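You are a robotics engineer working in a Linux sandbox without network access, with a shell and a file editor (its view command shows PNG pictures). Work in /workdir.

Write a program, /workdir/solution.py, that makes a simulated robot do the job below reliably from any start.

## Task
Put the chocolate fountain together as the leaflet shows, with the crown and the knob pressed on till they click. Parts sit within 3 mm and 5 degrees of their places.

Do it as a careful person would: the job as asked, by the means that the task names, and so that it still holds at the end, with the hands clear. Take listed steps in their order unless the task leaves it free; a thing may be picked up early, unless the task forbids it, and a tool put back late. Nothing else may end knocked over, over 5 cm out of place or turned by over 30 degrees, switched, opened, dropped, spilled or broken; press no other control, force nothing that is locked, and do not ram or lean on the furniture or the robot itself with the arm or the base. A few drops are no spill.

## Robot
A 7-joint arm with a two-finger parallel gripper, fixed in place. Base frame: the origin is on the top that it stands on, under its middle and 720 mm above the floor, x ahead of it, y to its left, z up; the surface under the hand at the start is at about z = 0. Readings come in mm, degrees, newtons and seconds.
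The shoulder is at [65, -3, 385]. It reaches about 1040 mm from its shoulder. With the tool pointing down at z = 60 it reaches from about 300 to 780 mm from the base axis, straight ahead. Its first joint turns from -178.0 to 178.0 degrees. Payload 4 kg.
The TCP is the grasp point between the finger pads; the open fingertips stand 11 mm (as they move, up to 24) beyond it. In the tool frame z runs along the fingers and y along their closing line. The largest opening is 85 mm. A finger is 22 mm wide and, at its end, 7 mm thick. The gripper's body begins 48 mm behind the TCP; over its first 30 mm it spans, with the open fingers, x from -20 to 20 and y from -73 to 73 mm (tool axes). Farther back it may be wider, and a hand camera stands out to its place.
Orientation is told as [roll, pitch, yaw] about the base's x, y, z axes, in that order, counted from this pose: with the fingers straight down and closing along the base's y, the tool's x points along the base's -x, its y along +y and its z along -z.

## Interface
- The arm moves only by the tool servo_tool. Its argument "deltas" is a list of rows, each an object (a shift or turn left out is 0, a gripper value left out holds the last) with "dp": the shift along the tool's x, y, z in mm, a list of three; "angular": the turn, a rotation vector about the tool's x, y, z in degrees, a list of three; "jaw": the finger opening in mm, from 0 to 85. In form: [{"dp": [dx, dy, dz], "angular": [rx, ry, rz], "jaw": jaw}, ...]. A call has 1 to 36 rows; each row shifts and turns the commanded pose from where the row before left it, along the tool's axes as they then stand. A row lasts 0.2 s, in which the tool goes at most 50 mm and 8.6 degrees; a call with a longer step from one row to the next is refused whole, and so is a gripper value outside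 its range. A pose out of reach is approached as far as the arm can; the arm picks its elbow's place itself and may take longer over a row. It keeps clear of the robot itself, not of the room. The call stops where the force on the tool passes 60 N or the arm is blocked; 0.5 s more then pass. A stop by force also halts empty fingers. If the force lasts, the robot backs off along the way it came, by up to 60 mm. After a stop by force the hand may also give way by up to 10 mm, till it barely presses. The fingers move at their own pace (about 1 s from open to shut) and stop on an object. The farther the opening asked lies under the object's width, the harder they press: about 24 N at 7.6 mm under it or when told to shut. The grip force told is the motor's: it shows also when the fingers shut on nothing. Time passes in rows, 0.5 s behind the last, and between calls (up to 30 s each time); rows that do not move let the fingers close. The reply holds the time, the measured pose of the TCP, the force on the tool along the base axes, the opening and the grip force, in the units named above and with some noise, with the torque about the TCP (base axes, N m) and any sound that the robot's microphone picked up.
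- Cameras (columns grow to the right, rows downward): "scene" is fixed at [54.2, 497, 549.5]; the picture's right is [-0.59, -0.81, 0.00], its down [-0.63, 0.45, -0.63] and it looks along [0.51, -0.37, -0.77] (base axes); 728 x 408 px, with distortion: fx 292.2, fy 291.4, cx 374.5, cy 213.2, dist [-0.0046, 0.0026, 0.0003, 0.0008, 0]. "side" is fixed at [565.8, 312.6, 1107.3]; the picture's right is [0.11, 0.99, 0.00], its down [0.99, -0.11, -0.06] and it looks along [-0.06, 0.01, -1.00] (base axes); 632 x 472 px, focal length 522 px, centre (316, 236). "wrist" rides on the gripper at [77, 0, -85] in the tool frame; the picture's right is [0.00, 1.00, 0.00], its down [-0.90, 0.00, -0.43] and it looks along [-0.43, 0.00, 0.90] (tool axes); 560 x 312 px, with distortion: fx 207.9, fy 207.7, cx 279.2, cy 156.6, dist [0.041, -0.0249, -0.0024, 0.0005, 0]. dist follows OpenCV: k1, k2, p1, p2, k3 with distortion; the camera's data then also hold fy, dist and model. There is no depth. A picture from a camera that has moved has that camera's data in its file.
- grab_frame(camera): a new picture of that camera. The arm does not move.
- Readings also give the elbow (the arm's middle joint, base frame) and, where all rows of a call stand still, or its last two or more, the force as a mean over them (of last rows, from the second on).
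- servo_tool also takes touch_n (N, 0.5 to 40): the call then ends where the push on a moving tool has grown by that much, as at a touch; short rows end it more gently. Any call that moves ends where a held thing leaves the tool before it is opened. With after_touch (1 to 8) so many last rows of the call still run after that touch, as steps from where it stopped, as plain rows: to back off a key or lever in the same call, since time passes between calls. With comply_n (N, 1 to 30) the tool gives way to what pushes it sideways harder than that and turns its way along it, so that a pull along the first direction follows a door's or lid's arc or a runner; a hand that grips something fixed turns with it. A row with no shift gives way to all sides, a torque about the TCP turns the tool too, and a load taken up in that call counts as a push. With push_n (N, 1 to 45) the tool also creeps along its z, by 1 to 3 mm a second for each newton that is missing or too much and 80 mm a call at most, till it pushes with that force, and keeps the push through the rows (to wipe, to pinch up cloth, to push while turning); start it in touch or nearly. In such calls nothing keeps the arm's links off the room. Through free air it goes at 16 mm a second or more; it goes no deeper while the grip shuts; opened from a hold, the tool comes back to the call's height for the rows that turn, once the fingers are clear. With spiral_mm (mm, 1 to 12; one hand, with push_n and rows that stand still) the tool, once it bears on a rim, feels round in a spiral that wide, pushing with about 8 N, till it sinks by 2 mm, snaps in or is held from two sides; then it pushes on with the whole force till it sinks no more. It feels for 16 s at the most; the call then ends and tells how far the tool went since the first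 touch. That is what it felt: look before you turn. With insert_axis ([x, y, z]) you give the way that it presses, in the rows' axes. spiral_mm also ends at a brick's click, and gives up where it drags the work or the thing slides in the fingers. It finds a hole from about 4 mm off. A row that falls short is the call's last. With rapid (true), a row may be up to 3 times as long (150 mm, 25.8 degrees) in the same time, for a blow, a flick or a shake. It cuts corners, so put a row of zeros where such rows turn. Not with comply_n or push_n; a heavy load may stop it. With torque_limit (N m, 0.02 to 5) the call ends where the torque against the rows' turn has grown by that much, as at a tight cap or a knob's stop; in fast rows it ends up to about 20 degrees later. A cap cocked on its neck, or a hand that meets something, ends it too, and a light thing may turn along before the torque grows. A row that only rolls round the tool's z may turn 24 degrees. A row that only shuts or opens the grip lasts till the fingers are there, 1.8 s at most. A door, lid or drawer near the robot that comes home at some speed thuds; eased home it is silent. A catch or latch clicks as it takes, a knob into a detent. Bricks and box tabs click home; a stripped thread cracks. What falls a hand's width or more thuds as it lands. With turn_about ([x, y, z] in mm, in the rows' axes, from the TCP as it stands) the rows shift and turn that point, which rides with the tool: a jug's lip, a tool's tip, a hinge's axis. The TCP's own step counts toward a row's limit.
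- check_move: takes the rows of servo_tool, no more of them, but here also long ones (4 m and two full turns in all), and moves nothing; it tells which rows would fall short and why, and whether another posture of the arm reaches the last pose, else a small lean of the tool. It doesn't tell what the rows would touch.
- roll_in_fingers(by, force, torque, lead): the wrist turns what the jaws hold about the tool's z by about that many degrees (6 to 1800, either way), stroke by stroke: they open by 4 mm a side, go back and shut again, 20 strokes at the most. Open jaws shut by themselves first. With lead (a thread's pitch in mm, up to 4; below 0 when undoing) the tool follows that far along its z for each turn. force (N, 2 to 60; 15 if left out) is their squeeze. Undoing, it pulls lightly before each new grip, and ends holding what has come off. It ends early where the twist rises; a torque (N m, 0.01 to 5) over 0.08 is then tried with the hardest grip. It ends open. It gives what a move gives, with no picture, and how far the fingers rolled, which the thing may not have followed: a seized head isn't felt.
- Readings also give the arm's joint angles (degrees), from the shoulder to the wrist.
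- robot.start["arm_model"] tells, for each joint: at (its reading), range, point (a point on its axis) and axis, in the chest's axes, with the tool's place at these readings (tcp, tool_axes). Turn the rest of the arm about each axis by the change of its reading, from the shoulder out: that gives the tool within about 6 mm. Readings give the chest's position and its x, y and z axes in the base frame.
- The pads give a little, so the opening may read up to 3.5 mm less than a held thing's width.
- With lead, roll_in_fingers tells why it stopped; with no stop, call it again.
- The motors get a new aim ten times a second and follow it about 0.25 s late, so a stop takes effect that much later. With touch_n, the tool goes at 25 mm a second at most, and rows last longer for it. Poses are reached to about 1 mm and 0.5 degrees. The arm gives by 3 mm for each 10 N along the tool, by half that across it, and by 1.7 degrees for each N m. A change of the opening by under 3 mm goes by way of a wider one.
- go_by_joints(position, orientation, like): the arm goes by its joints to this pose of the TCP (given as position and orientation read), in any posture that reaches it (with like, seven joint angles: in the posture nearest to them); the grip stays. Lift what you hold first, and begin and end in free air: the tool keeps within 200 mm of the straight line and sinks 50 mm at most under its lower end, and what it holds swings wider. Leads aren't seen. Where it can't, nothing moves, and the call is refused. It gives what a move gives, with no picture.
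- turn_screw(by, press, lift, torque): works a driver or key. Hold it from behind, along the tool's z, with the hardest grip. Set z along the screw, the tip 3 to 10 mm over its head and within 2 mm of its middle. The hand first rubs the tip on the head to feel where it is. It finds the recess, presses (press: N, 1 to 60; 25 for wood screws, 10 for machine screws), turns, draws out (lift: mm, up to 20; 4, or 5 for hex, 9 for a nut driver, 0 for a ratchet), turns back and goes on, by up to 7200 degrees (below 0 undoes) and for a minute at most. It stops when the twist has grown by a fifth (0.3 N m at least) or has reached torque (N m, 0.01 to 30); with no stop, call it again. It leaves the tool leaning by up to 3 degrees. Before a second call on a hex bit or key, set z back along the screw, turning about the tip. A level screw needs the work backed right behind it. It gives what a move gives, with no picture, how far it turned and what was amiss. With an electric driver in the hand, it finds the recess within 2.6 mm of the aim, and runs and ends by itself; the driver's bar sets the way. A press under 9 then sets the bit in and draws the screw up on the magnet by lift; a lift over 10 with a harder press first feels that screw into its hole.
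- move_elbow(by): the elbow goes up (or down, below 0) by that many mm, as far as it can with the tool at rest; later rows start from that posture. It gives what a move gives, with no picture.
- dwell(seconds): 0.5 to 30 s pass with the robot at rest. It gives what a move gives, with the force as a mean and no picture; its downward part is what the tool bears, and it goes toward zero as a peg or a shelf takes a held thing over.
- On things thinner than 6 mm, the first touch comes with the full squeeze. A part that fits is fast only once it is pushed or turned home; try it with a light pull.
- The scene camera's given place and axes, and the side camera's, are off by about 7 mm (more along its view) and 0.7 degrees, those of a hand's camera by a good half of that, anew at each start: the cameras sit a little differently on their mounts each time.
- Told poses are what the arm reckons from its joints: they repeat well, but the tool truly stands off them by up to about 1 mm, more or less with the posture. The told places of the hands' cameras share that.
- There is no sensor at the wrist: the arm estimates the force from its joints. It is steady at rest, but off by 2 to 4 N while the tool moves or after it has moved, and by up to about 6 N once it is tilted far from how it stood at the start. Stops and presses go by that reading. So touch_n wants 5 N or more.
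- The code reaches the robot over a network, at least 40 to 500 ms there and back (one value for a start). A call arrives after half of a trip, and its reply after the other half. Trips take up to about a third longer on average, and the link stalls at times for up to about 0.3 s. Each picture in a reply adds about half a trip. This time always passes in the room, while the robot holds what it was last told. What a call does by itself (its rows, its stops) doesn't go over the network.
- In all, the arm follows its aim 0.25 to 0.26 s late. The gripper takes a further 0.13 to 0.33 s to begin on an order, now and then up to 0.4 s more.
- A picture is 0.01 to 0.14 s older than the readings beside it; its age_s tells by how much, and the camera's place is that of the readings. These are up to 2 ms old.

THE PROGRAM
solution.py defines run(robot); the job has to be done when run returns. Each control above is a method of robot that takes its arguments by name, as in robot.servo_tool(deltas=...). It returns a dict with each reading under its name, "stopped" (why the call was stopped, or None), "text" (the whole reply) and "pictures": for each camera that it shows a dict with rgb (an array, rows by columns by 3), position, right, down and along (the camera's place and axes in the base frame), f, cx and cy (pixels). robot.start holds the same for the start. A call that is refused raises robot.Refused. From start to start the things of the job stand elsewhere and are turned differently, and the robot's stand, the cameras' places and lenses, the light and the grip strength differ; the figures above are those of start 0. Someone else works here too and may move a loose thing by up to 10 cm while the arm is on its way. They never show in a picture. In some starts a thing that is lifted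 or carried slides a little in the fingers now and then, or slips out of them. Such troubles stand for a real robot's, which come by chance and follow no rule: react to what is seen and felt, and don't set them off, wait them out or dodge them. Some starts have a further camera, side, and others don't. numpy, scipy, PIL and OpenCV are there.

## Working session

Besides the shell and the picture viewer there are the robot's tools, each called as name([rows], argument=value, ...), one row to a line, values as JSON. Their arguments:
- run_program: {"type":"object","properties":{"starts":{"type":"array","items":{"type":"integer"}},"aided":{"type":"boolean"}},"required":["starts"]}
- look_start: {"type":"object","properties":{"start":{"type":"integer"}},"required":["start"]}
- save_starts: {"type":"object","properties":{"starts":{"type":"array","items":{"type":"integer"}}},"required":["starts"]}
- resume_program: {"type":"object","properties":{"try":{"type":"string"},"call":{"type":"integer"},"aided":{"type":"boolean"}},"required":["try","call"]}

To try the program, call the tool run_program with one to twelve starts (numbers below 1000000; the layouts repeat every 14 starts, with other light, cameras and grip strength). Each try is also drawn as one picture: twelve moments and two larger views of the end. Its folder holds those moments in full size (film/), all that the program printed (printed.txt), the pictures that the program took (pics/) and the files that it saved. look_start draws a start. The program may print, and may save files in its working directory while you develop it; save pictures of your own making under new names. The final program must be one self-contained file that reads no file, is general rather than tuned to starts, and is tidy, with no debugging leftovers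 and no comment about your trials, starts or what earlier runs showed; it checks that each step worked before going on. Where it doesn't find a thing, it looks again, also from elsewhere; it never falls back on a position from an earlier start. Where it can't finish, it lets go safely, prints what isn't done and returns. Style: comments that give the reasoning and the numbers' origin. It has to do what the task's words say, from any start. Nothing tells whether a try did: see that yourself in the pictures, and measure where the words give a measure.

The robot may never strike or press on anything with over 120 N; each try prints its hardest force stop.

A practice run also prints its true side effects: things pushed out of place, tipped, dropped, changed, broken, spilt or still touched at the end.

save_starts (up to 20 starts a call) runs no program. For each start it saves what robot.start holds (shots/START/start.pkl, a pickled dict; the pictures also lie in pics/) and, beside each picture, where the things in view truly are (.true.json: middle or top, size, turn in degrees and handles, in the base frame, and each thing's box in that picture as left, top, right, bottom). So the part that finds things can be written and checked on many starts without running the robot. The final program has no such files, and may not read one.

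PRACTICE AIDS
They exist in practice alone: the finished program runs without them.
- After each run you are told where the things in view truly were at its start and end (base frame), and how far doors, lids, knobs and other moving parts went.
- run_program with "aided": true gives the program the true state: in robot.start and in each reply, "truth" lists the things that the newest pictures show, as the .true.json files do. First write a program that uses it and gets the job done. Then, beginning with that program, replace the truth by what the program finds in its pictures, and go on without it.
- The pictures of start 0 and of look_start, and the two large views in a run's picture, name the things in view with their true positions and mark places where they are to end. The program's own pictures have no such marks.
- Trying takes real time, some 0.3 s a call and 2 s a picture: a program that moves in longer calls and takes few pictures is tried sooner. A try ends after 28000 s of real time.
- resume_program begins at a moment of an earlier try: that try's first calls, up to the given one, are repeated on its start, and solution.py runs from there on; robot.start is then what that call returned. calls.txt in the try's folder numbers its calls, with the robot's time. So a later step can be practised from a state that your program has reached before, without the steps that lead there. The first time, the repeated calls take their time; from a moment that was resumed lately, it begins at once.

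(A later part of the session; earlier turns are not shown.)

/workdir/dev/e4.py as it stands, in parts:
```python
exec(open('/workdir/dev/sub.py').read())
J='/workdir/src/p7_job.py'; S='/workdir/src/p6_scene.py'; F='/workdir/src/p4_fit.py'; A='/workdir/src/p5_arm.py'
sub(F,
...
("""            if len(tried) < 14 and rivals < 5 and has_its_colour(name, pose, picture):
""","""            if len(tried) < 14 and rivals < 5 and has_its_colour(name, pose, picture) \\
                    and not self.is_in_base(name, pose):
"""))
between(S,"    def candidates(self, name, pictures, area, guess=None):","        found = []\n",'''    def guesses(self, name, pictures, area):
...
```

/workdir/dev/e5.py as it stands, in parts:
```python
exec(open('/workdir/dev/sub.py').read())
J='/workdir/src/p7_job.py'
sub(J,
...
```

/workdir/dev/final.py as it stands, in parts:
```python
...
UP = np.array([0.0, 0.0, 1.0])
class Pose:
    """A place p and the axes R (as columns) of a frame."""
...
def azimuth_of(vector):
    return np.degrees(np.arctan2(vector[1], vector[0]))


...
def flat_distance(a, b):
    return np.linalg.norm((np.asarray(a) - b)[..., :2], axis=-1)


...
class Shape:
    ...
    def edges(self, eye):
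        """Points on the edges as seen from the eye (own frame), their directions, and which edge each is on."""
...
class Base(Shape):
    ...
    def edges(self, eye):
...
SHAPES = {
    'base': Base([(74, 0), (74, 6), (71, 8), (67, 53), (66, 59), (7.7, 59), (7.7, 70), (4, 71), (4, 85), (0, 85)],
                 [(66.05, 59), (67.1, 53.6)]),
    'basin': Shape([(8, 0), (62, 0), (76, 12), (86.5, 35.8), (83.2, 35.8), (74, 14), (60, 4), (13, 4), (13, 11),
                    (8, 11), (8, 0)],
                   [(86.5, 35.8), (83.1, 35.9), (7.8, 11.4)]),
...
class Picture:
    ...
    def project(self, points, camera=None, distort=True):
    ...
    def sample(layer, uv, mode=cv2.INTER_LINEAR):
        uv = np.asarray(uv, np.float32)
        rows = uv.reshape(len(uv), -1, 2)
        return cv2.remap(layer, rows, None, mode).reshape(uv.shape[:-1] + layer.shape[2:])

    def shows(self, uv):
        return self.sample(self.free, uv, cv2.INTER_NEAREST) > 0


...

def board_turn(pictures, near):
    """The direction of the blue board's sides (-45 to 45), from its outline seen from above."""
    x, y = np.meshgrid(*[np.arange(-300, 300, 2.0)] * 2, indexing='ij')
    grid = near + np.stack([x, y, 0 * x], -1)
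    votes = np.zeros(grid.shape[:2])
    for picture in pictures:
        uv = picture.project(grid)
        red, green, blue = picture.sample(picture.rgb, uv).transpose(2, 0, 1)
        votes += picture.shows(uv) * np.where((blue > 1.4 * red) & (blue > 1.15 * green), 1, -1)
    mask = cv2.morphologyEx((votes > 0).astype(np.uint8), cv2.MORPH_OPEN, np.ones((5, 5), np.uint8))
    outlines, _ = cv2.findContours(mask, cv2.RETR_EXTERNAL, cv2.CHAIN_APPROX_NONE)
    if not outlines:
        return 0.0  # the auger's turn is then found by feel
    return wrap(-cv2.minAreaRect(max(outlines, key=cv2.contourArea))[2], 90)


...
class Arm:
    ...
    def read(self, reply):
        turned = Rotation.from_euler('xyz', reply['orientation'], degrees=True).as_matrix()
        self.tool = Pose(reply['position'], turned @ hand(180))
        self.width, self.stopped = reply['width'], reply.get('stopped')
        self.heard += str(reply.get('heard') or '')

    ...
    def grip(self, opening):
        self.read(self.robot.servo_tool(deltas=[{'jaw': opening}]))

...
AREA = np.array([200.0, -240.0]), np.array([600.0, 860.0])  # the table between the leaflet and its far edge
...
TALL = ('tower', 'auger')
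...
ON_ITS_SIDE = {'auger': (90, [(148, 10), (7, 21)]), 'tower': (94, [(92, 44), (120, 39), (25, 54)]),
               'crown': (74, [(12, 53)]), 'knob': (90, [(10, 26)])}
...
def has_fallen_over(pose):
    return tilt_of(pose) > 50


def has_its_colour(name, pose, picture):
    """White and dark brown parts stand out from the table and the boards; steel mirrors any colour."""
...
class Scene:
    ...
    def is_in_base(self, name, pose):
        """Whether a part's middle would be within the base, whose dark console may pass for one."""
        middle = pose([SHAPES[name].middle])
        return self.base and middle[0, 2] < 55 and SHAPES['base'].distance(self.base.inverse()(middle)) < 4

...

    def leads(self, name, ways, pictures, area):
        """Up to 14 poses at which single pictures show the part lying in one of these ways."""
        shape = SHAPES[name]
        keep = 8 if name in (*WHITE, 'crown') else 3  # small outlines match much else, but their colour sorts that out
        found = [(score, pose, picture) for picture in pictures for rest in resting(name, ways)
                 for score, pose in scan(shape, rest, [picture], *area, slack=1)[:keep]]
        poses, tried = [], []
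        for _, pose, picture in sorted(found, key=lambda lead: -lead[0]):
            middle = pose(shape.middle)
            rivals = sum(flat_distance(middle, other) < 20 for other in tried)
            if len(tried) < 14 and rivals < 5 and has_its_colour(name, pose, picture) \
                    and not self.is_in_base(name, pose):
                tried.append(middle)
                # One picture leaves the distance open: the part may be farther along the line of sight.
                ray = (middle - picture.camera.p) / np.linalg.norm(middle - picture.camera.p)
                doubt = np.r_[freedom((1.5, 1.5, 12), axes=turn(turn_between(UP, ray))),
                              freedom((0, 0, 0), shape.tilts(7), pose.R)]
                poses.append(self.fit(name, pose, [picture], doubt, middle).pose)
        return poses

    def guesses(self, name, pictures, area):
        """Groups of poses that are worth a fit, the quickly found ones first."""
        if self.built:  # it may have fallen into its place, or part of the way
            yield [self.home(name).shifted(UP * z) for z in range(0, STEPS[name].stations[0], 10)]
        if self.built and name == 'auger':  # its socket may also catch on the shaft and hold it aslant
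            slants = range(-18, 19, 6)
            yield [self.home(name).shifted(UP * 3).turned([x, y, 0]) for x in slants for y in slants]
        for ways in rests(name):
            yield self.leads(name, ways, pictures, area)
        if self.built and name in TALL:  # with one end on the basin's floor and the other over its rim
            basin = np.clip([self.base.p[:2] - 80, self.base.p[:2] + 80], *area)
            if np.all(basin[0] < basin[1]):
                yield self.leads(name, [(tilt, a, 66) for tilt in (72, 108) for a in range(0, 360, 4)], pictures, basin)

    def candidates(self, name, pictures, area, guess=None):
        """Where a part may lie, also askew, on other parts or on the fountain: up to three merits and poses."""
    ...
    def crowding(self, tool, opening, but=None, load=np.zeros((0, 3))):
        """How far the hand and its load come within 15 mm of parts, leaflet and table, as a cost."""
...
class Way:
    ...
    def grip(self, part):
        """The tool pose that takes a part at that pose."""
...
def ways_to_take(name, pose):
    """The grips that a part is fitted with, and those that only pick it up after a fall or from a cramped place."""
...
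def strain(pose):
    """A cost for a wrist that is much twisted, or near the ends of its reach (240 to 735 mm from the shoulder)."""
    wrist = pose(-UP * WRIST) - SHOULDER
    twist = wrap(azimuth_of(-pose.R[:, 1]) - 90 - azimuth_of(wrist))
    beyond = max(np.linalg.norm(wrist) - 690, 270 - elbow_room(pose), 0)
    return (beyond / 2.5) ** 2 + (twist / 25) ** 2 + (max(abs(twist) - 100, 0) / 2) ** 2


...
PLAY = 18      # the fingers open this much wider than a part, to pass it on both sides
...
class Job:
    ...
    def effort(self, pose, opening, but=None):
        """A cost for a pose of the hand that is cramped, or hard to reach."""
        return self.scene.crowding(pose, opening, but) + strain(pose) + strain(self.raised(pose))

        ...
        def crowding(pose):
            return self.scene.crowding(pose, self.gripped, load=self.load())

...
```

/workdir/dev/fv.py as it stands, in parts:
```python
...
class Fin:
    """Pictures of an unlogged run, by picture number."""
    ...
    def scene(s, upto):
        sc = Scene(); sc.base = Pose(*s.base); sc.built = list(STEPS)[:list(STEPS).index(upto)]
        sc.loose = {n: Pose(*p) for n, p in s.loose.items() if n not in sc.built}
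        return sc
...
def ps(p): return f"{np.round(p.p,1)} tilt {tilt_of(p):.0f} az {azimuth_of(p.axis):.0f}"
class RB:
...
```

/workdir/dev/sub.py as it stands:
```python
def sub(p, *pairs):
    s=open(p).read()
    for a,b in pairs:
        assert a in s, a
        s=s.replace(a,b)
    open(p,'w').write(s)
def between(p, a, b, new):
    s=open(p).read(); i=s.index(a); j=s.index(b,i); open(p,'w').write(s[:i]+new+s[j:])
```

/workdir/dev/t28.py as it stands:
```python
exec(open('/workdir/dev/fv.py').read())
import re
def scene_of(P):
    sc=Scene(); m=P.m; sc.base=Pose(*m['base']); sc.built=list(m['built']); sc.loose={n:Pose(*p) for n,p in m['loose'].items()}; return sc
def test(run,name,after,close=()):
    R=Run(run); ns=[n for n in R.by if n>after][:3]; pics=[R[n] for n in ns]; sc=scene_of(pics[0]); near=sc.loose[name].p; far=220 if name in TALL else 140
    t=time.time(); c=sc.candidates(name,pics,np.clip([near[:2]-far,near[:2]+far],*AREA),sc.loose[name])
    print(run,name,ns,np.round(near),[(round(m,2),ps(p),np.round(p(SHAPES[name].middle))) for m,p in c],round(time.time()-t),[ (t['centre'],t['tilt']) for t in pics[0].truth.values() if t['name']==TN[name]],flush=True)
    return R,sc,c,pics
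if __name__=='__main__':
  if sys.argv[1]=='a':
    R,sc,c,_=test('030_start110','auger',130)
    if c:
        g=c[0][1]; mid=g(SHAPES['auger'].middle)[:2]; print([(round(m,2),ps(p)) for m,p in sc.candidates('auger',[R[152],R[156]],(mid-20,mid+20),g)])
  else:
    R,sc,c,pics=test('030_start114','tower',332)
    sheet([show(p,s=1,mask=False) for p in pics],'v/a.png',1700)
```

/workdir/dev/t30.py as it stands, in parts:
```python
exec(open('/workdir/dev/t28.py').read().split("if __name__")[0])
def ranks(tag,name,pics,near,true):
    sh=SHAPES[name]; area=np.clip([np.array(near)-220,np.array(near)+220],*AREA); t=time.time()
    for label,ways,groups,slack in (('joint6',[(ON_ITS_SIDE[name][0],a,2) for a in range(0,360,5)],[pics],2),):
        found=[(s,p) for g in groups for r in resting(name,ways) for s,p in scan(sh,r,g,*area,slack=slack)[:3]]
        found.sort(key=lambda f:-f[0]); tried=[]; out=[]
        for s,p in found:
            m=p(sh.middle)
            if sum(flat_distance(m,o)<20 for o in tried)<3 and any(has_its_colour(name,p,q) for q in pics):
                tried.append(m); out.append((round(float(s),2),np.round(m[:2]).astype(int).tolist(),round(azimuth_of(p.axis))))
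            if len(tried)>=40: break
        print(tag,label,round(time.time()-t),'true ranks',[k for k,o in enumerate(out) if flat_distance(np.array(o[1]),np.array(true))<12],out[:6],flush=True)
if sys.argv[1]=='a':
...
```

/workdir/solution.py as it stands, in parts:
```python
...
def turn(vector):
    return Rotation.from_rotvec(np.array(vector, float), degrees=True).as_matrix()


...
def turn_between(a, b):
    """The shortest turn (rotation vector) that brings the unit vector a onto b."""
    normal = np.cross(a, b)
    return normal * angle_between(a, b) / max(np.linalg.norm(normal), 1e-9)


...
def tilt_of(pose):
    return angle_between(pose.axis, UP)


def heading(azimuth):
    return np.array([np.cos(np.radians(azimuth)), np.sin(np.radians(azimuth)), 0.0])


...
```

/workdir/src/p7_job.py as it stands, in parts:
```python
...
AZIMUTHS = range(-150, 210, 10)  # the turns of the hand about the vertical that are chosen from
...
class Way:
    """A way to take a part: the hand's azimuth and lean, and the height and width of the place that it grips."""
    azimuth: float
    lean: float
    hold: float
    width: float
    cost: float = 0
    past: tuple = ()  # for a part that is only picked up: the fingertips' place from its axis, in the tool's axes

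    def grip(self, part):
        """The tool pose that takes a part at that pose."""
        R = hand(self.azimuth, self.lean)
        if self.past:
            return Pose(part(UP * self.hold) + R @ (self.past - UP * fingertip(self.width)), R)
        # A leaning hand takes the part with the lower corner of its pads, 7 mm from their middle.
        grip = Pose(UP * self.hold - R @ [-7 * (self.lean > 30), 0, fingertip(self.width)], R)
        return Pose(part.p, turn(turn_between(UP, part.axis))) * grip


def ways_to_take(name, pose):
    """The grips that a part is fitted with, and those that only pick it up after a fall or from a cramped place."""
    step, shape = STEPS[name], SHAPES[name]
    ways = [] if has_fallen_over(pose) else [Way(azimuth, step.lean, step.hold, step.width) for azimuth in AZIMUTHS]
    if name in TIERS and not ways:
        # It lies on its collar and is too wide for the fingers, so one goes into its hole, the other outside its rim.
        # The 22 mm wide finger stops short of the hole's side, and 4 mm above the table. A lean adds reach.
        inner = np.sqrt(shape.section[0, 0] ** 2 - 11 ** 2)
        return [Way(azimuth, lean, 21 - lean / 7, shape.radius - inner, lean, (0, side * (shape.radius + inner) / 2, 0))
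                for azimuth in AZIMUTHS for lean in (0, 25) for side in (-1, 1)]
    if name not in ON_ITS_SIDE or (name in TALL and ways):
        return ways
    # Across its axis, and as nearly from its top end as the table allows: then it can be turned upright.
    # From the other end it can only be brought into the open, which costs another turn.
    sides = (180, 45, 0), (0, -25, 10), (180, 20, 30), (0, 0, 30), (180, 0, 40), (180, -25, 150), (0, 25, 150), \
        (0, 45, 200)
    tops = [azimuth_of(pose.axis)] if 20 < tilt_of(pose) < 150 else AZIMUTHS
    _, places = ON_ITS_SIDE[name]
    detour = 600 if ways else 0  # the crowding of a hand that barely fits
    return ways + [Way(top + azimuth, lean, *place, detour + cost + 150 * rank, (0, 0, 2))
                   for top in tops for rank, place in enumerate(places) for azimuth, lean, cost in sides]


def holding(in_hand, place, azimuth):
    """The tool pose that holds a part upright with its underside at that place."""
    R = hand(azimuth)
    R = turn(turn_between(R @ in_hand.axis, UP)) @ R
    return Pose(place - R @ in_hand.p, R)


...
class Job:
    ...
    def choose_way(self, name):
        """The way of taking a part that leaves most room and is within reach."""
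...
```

```bash
cd /workdir; python3 - <<'E'
s=open('dev/t30.py').read()
s=s.replace("(('joint6',[(ON_ITS_SIDE[name][0],a,2) for a in range(0,360,5)],[pics],2),)","(('single',[(ON_ITS_SIDE[name][0],a,3) for a in range(0,360,5)],[[p] for p in pics],1),)")
s=s.replace("out.append((round(float(s),2),np.round(m[:2]).astype(int).tolist(),round(azimuth_of(p.axis))))","out.append((round(float(s),2),np.round(m[:2]).astype(int).tolist(),round(azimuth_of(p.axis)),chroma(sh,p,pics[1])))")
s=s.replace("def ranks(","""def chroma(sh,p,P):
    uv=P.project(p(np.linspace(8,157,24)[:,None]*UP)); c=P.sample(P.rgb,uv)[P.shows(uv)]
    if len(c)<4: return 0
    k=np.log((c[:,0]+.05)/(c[:,2]+.05)); return round(float(np.percentile(k,90)-np.percentile(k,10)),2)
def ranks(""")
s=s.replace("out[:6],flush","[o for o in out if flat_distance(np.array(o[1]),np.array(true))<12][:2],[o[3] for o in out],flush").replace(">=40",">=60")
open('dev/t31.py','w').write(s)
E
python3 dev/t31.py a & python3 dev/t31.py b; wait
```

```text
211 single 34 true ranks [8, 21, 43] [(0.28, [439, 91], 125, 0.17), (0.27, [435, 93], 120, 0.19)] [0, 1.03, 0.77, 1.03, 1.03, 0.98, 0.99, 0.55, 0.17, 0.81, 0.63, 0.67, 0.84, 0.57, 0.99, 0.43, 1.02, 0.74, 1.01, 0.53, 0.9, 0.19, 0.04, 0.73, 0.98, 0.29, 0.52, 0.72, 0.61, 0.69, 0.99, 0.69, 0.45, 0.02, 0.02, 0.98, 1.01, 0.03, 0, 0.67, 0.97, 0.06, 0.58, 0.24, 0.02, 0.02, 0.03, 0.54, 0.63, 0.03, 0.98, 0.84, 0.48, 0.59, 0.04, 0.6, 0, 0.06, 0.7, 0.46]
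114 single 40 true ranks [19] [(0.26, [355, 256], 175, 0.16)] [0, 0.09, 0, 0, 0.23, 0, 0.1, 0.23, 0.07, 0.05, 0.13, 0.07, 0.22, 0.05, 0.08, 0.34, 0.12, 0.07, 0.09, 0.16, 0.1, 0, 0.42, 0.14, 0.37, 0.4, 0.4, 0.43, 0.34, 0, 0.39, 0.03, 0.35, 0.77, 0.4, 0.88, 0, 0.4, 0.15, 0.73, 0.25, 0.34, 0.38, 0.32, 0.24, 0.88, 0.21, 0.73, 0.72, 0.96, 0.16, 0.19, 0.72, 0.21, 0.14, 0, 0.36, 0.97, 0.7, 0.78]
211 single 36 true ranks [7, 45] [(0.27, [441, 91], 125, 0.13), (0.22, [437, 89], 120, 0.13)] [0.62, 0.72, 0.63, 0.47, 0.48, 0.51, 0.47, 0.13, 0.5, 0.59, 0.8, 0.52, 0.37, 0.61, 0.63, 0.56, 0.53, 0.75, 0.87, 0.93, 0.46, 0.93, 0.83, 0.51, 0.87, 0.03, 0.93, 0.51, 0.87, 0.05, 0.12, 0.55, 0.4, 0.03, 0.8, 0.59, 0.8, 0.03, 0.95, 0.57, 0.54, 0.97, 0.46, 0.51, 0.13, 0.13, 0.1, 0.58, 0.7, 0.14, 0.81, 0.19, 0.54, 0.88, 1.01, 0.85, 0.65, 0.02, 0.76, 0.79]
110 single 48 true ranks [0, 1, 2] [(0.41, [411, 188], 180, 0.13), (0.4, [411, 194], -175, 0.02)] [0.13, 0.02, 0.03, 0.07, 0.29, 0.05, 0.14, 0.05, 0.1, 0.16, 0.06, 0.05, 0.05, 0.36, 0.18, 0.27, 0.41, 0.29, 0.44, 0.17, 0.41, 0.27, 0.3, 0.71, 0.28, 0.18, 0.69, 0.71, 0.05, 0.18, 0.17, 0.05, 0.77, 0.41, 0.42, 0.19, 0.11, 0.22, 0.71, 0.4, 0.12, 0.59, 0.54, 0.28, 0.64]
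```

```bash
cd /workdir; cat > dev/e6.py <<'E'
exec(open('/workdir/dev/sub.py').read())
S='/workdir/src/p6_scene.py'; F='/workdir/src/p4_fit.py'
sub(F,('''def board_turn(pictures, near):
''','''def hue_spread(shape, pose, picture):
    """How much the hue (the logarithm of red over blue) changes along a part's axis; 1 if most of it is hidden."""
    uv = picture.project(pose(np.linspace(0.05, 0.95, 24)[:, None] * shape.height * UP))
    red, _, blue = picture.sample(picture.rgb, uv)[picture.shows(uv)].T + 0.05
    return np.ptp(np.percentile(np.log(red / blue), (10, 90))) if len(red) > 12 else 1.0


def board_turn(pictures, near):
'''))
sub(S,
('''    def leads(self, name, ways, pictures, area):
        """Up to 14 poses at which single pictures show the part lying in one of these ways."""
        shape = SHAPES[name]
''','''    def is_worth_a_fit(self, name, pose, picture):
        # A lying tower's rings match any bundle of long edges. But it is evenly grey: its hue spreads by up to 0.2.
        if name == 'tower' and has_fallen_over(pose) and hue_spread(SHAPES[name], pose, picture) > 0.3:
            return False
        return has_its_colour(name, pose, picture) and not self.is_in_base(name, pose)

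    def leads(self, name, ways, pictures, area):
        """The likeliest poses at which single pictures show the part lying in one of these ways."""
        shape = SHAPES[name]
        most = max(14, len(ways) // 3)  # the more ways there are, the more chance matches come first
'''),
("""            if len(tried) < 14 and rivals < 5 and has_its_colour(name, pose, picture) \\
                    and not self.is_in_base(name, pose):
""","""            if len(tried) < most and rivals < 5 and self.is_worth_a_fit(name, pose, picture):
"""),
("""        if self.built and name in TALL:  # with one end on the basin's floor and the other over its rim
            basin = np.clip([self.base.p[:2] - 80, self.base.p[:2] + 80], *area)
            if np.all(basin[0] < basin[1]):
                yield self.leads(name, [(tilt, a, 66) for tilt in (72, 108) for a in range(0, 360, 4)], pictures, basin)
""","""        if self.built and name in TALL:  # with one end on the basin's floor and the other over its rim
            ways = [(tilt, a, 66) for tilt in (72, 108) for a in range(0, 360, 4)]
            basin = np.clip([self.base.p[:2] - 80, self.base.p[:2] + 80], *area)
            if np.all(basin[0] < basin[1]):
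                yield self.leads(name, ways, pictures, basin)
"""),
("most = max(14, len(ways) // 3)  # the more ways there are, the more chance matches come first","most = 30 if len(ways) > 50 else 14  # the more ways there are, the more chance matches come first"))
E
python3 dev/e6.py; cat > dev/t32.py <<'E'
exec(open('/workdir/dev/t28.py').read().split("if __name__")[0])
if sys.argv[1]=='a':
    R,sc,c,pics=test('030_start114','tower',332)
    j=Job(RB()); j.scene=sc; sc.loose['tower']=p=c[0][1]; name='tower'
    for w in sorted(ways_to_take(name,p),key=lambda w:w.cost+j.effort(w.grip(p),w.width+PLAY,name))[:4]:
        g=w.grip(p); print('       ',w,round(sc.crowding(g,w.width+PLAY,name)),round(strain(g)),np.round(g.p))
else:
    F=Fin('023_start211'); sc=F.scene('tower'); sc.loose['tower']=Pose([470,50,8]); near=np.array([470,50.]); t=time.time()
    print([(round(m,2),ps(p)) for m,p in sc.candidates('tower',[F(n) for n in (159,161,163)],np.clip([near-220,near+220],*AREA),sc.loose['tower'])],time.time()-t)
E
python3 dev/t32.py a & python3 dev/t32.py b; wait
cat > dev/lint.py <<'E'
import ast,re,sys
s=open('/workdir/dev/final.py').read(); t=ast.parse(s)
for k,l in enumerate(s.split('\n')):
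    if len(l)>120 or l!=l.rstrip(): print('long',k+1,len(l))
names=[n.name for n in ast.walk(t) if isinstance(n,(ast.FunctionDef,ast.ClassDef))]+[x.id for n in t.body if isinstance(n,ast.Assign) for y in n.targets for x in ast.walk(y) if isinstance(x,ast.Name)]
for n in names:
    if len(re.findall(r'\b'+n+r'\b',s))<2 and not n.startswith('__'): print('unused',n)
import builtins
glob=set(names)|set(dir(builtins))|{'np','cv2','Rotation','dataclass'}
for f in ast.walk(t):
    if isinstance(f,ast.FunctionDef):
        st={x.id for x in ast.walk(f) if isinstance(x,ast.Name) and isinstance(x.ctx,ast.Store)}; ld={x.id for x in ast.walk(f) if isinstance(x,ast.Name) and isinstance(x.ctx,ast.Load)}
        args={a.arg for g in ast.walk(f) if isinstance(g,(ast.FunctionDef,ast.Lambda)) for a in g.args.args+g.args.kwonlyargs+[g.args.vararg,g.args.kwarg] if a}|{g.name for g in ast.walk(f) if isinstance(g,ast.ExceptHandler)}
        if st-ld-{'_'}: print('unused local',f.name,st-ld-{'_'})
        if ld-st-args-glob: print('unknown',f.name,ld-st-args-glob)
E
bash dev/build.sh final; python3 dev/lint.py
```

```text
[(np.float64(0.38), '[484.4  20.   40.1] tilt 95 az 123'), (np.float64(0.26), '[322.9 333.5  46.2] tilt 99 az -87'), (np.float64(0.22), '[301.8 332.7  44.9] tilt 98 az -86')] 66.08273887634277
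030_start114 tower [334, 336, 338] [366. 159.   8.] [(np.float64(0.4), '[435.2 248.8  30.6] tilt 95 az 175', array([353., 255.,  23.])), (np.float64(0.22), '[613.5 222.1  41.6] tilt 99 az 146', array([546., 268.,  29.]))] 96 [([354.0, 254.0, 24.0], 95)]
        Way(azimuth=np.float64(355.4624408467853), lean=0, hold=120, width=39, cost=190, past=(0, 0, 2)) 1306 4 [316. 258.  40.]
        Way(azimuth=np.float64(355.4624408467853), lean=20, hold=120, width=39, cost=180, past=(0, 0, 2)) 1349 7 [309. 259.  39.]
        Way(azimuth=np.float64(355.4624408467853), lean=20, hold=92, width=44, cost=30, past=(0, 0, 2)) 1817 6 [337. 257.  41.]
        Way(azimuth=np.float64(355.4624408467853), lean=-25, hold=120, width=39, cost=300, past=(0, 0, 2)) 1608 2 [325. 258.  38.]
1617 dev/final.py
unknown place {'ways', 'pivot', 'guess'}
unknown trace {'pictures', 'shape', 'others'}
unknown crowding {'self'}
unknown cost {'pose', 'name', 'self'}
unknown grip {'name', 'scene', 'way'}
```

```bash
cd /workdir; cat > dev/e7.py <<'E'
exec(open('/workdir/dev/sub.py').read())
J='/workdir/src/p7_job.py'
sub(J,
("""the fingertips' place from its axis, in the tool's axes
""","""the fingertips' place from its axis, in the tool's axes,
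    roll: float = 0   # and the hand's turn about that axis
"""),
("""        if self.past:
            return Pose(""","""        if self.past:
            R = turn(self.roll * part.axis) @ R
            return Pose("""))
between(J,"    # Across its axis, and as nearly from its top end","def holding(",'''    # Across its axis, and as nearly from its top end as the table allows: then it can be turned upright. From the
    # other end it can only be brought into the open. Each side is an azimuth from the top, a lean and a cost.
    tops = [azimuth_of(pose.axis)] if 20 < tilt_of(pose) < 150 else AZIMUTHS
    sides = [(180, 45, 0), (0, -25, 10), (180, 20, 30), (0, 0, 30), (180, 0, 40),
             (180, -25, 150), (0, 25, 150), (0, 45, 200)]
    rolls = (0, -20, 20) if name == 'tower' else (0,)  # away from the basin; on thinner parts a finger meets the table
    _, places = ON_ITS_SIDE[name]
    detour = 600 if ways else 0  # the crowding of a hand that barely fits
    return ways + [Way(top + azimuth, lean, *place, detour + cost + 150 * rank + 5 * abs(roll), (0, 0, 2), roll)
                   for top in tops for rank, place in enumerate(places) for azimuth, lean, cost in sides
                   for roll in rolls]


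''')
E
python3 dev/e7.py; bash dev/build.sh final; python3 dev/lint.py | grep -v unknown; cat > dev/t33.py <<'E'
exec(open('/workdir/dev/t28.py').read().split("if __name__")[0])
R=Run('030_start114'); sc=scene_of(R[334]); ax=np.r_[heading(175)[:2]*np.sin(np.radians(95)),np.cos(np.radians(95))]
j=Job(RB()); j.scene=sc; sc.loose['tower']=p=Pose([435.2,248.8,30.6],turn(turn_between(UP,ax))); name='tower'
for w in sorted(ways_to_take(name,p),key=lambda w:w.cost+j.effort(w.grip(p),w.width+PLAY,name))[:4]:
    g=w.grip(p); print('       ',w,round(sc.crowding(g,w.width+PLAY,name)),round(strain(g)),np.round(g.p))
print(j.choose_way(name))
E
python3 dev/t33.py; python3 dev/fake.py | tail -4 | cut -c1-200; diff <(cat $(ls dev/src_023/p*.py | LC_ALL=C sort)) solution.py | grep -c '^[<>]'; sed -n '/def fetch/,/def over_seat/p' solution.py
```

```text
1621 dev/final.py
        Way(azimuth=np.float64(355.0), lean=0, hold=120, width=39, cost=290, past=(0, 0, 2), roll=-20) 413 2 [316. 252.  39.]
        Way(azimuth=np.float64(355.0), lean=20, hold=120, width=39, cost=280, past=(0, 0, 2), roll=-20) 310 607 [309. 253.  38.]
        Way(azimuth=np.float64(355.0), lean=20, hold=92, width=44, cost=130, past=(0, 0, 2), roll=-20) 804 312 [337. 251.  40.]
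        Way(azimuth=np.float64(355.0), lean=0, hold=92, width=44, cost=140, past=(0, 0, 2), roll=-20) 1168 2 [343. 250.  41.]
Way(azimuth=np.float64(355.0), lean=0, hold=120, width=39, cost=290, past=(0, 0, 2), roll=-20)
10 ba 10(0,0)>60(59)h35,200 au 0(0,0)>13(3)h35,200 to 0(0,0)>40(0)h35,150 cr 40(0,1)>40(0)h35,200 kn 20(0,0)>20(137)h35,110 5.0
11 ba 10(0,0)>40(60)h35,200 au 0(0,0)>-3(10)h55,150 to 0(0,0)>50(0)h35,150 cr 40(0,1)>50(0)h35,200 kn 20(0,0)>0(139)h35,70 5.2
12 ba 10(0,0)>20(62)h35,200 au 10(0,0)>-23(19)h55,150 to -10(0,0)>50(0)h55,150 cr 40(0,1)>50(0)h35,200 kn 20(0,0)>-30(146)h35,70 6.3
13 ba 10(0,0)>40(59)h35,200 au 10(0,0)>0(8)h55,150 to 0(0,0)>50(0)h35,150 cr 50(0,2)>50(0)h35,200 kn 20(0,0)>0(139)h35,110 5.3
327
    def fetch(self, name):
        """Take a part and lift it. One that lies awkwardly is only stood up on its board, to be taken anew."""
        arm, scene = self.arm, self.scene
        for count in range(4):
            self.unwind()
            way = self.choose_way(name)
            if self.approach(name, way, first=count == 0):
                break
        else:
            raise Trouble(f'the {name} is not where it seems to be')
        arm.grip(0)
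        if name in TIERS and way.past:
            self.turn_over(name, way)
            raise Trouble(f'the {name} had to be turned over first')
        part, awkward = scene.loose[name], way.past or (name == 'tower' and scene.is_in_basin(name))
        # The opening tells whether the fingers hold the intended place; to pick a part up, any firm hold will do.
        if not (arm.width > 0.7 * way.width if way.past else abs(arm.width - way.width) < 2.5):
            arm.grip(way.width + PLAY)
            raise Trouble(f'the {name} could not be gripped')
        in_hand = arm.tool.inverse() * scene.loose.pop(name)
        in_hand.p[1] = way.grip(part).inverse()(part.p)[1]  # the fingers have pushed it to their middle
        scene.held, scene.in_hand, self.way, self.gripped = name, in_hand, way, arm.width
        self.move(arm.tool.shifted(UP * 25), pace=8)
        if awkward:
            self.put_back()
            raise Trouble(f'the {name} had to be picked up first')

    def let_go(self):
        """Let go of a part that stands on something, and draw the hand back."""
        arm, scene, name = self.arm, self.scene, self.scene.held
        scene.loose[name], scene.held = arm.tool * scene.in_hand, None
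        self.move(arm.tool.shifted(UP * 2.5))  # take the load off, so that the fingers don't drag the part
        arm.grip(self.gripped + PLAY)
        self.move(backed_off(arm.tool, 60), pace=15)

    def put_back(self):
        """Set the held part down where it stood at first, as upright as the table lets the hand lean."""
        scene, name = self.scene, self.scene.held
        if self.has_clicked(name):  # lifting it would take the fountain apart
            return self.let_go()
        lean = np.degrees(np.arctan2(scene.in_hand.axis[0], -scene.in_hand.axis[2]))
        if name not in TALL:  # beyond these leans the camera or the flange would touch the board
            lean = np.clip(lean, -48, 55)
        elif abs(lean) > 100 or (name == 'auger' and self.gripped > 13):  # held from its foot: laid in the open
            lean = self.way.lean
        poses = []
        for azimuth in AZIMUTHS:
            points = self.load() @ hand(azimuth, lean).T
            poses.append(Pose(self.rack[name].p - [*points.mean(0)[:2], points[:, 2].min()], hand(azimuth, lean)))
        poses.sort(key=lambda p: self.effort(p, self.gripped + PLAY))
        pose = poses[self.carry_to(poses, 45)]
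        if self.feel(pose.shifted(UP * 45), pace=25, touch=BUMP):
            self.feel(pose.shifted(-UP * 15), pace=5, touch=TOUCH)
        self.let_go()

    def turn_over(self, name, way):
        """Stand up a tier that lies on its back, and whose wall the fingers have just pinched.

        As it is lifted, the pads swing that wall upright, which turns the tier by about 50 degrees. The hand tips
        it on by 80 and lets it topple onto its rim where the basin stood: from a tilt under 70 it falls upright.
        """
        arm, scene = self.arm, self.scene
        over = np.cross(arm.tool.R @ way.past, UP) @ arm.tool.R  # the turn (tool axes) that raises the pinched side
        over /= np.linalg.norm(over)
        in_hand = (arm.tool.inverse() * scene.loose[name]).turned(50 * over, about=np.zeros(3))
        self.move(arm.tool.shifted(UP * 100), pace=6)  # till its far side hangs free
        if arm.width < 2:
            raise Trouble(f'the {name} could not be gripped')
        del scene.loose[name]
        scene.held, scene.in_hand, self.way, self.gripped = name, in_hand, way, arm.width
        poses = [Pose(self.rack['basin'].p, hand(azimuth, way.lean) @ turn(80 * over)) for azimuth in AZIMUTHS]
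        poses = sorted((self.raised(pose, BOARD + 12) for pose in poses), key=lambda p: self.effort(p, 85))
        pose = poses[self.carry_to(poses, 45)]
        self.move(pose.shifted(UP * 45), pace=25)
        self.feel(pose, pace=5, touch=BUMP)
        scene.loose[name], scene.held = self.rack['basin'], None
        arm.grip(85)
        # It now leans on the lower pad, which would drag it along: so that finger is made steep as it draws back.
        tip = arm.tool([0, -np.sign(way.past[1]) * 85 / 2, fingertip(85)])
        self.move(arm.tool.turned(-65 * arm.tool.R @ over, about=tip).shifted(-50 * arm.tool.axis), pace=5)

    # ------------------------------------------------------------------ putting it in its place

    def over_seat(self, azimuth, height, offset=np.zeros(3)):
```

```bash
cd /workdir && wc -l solution.py && python3 -c "import ast;ast.parse(open('solution.py').read());print('ok')" && python3 dev/lint.py | grep -v unknown | head; ls runs | tail -5
```

```text
1621 solution.py
ok
030_start117
031_start117
032_start117
033_start117
034_start117
```

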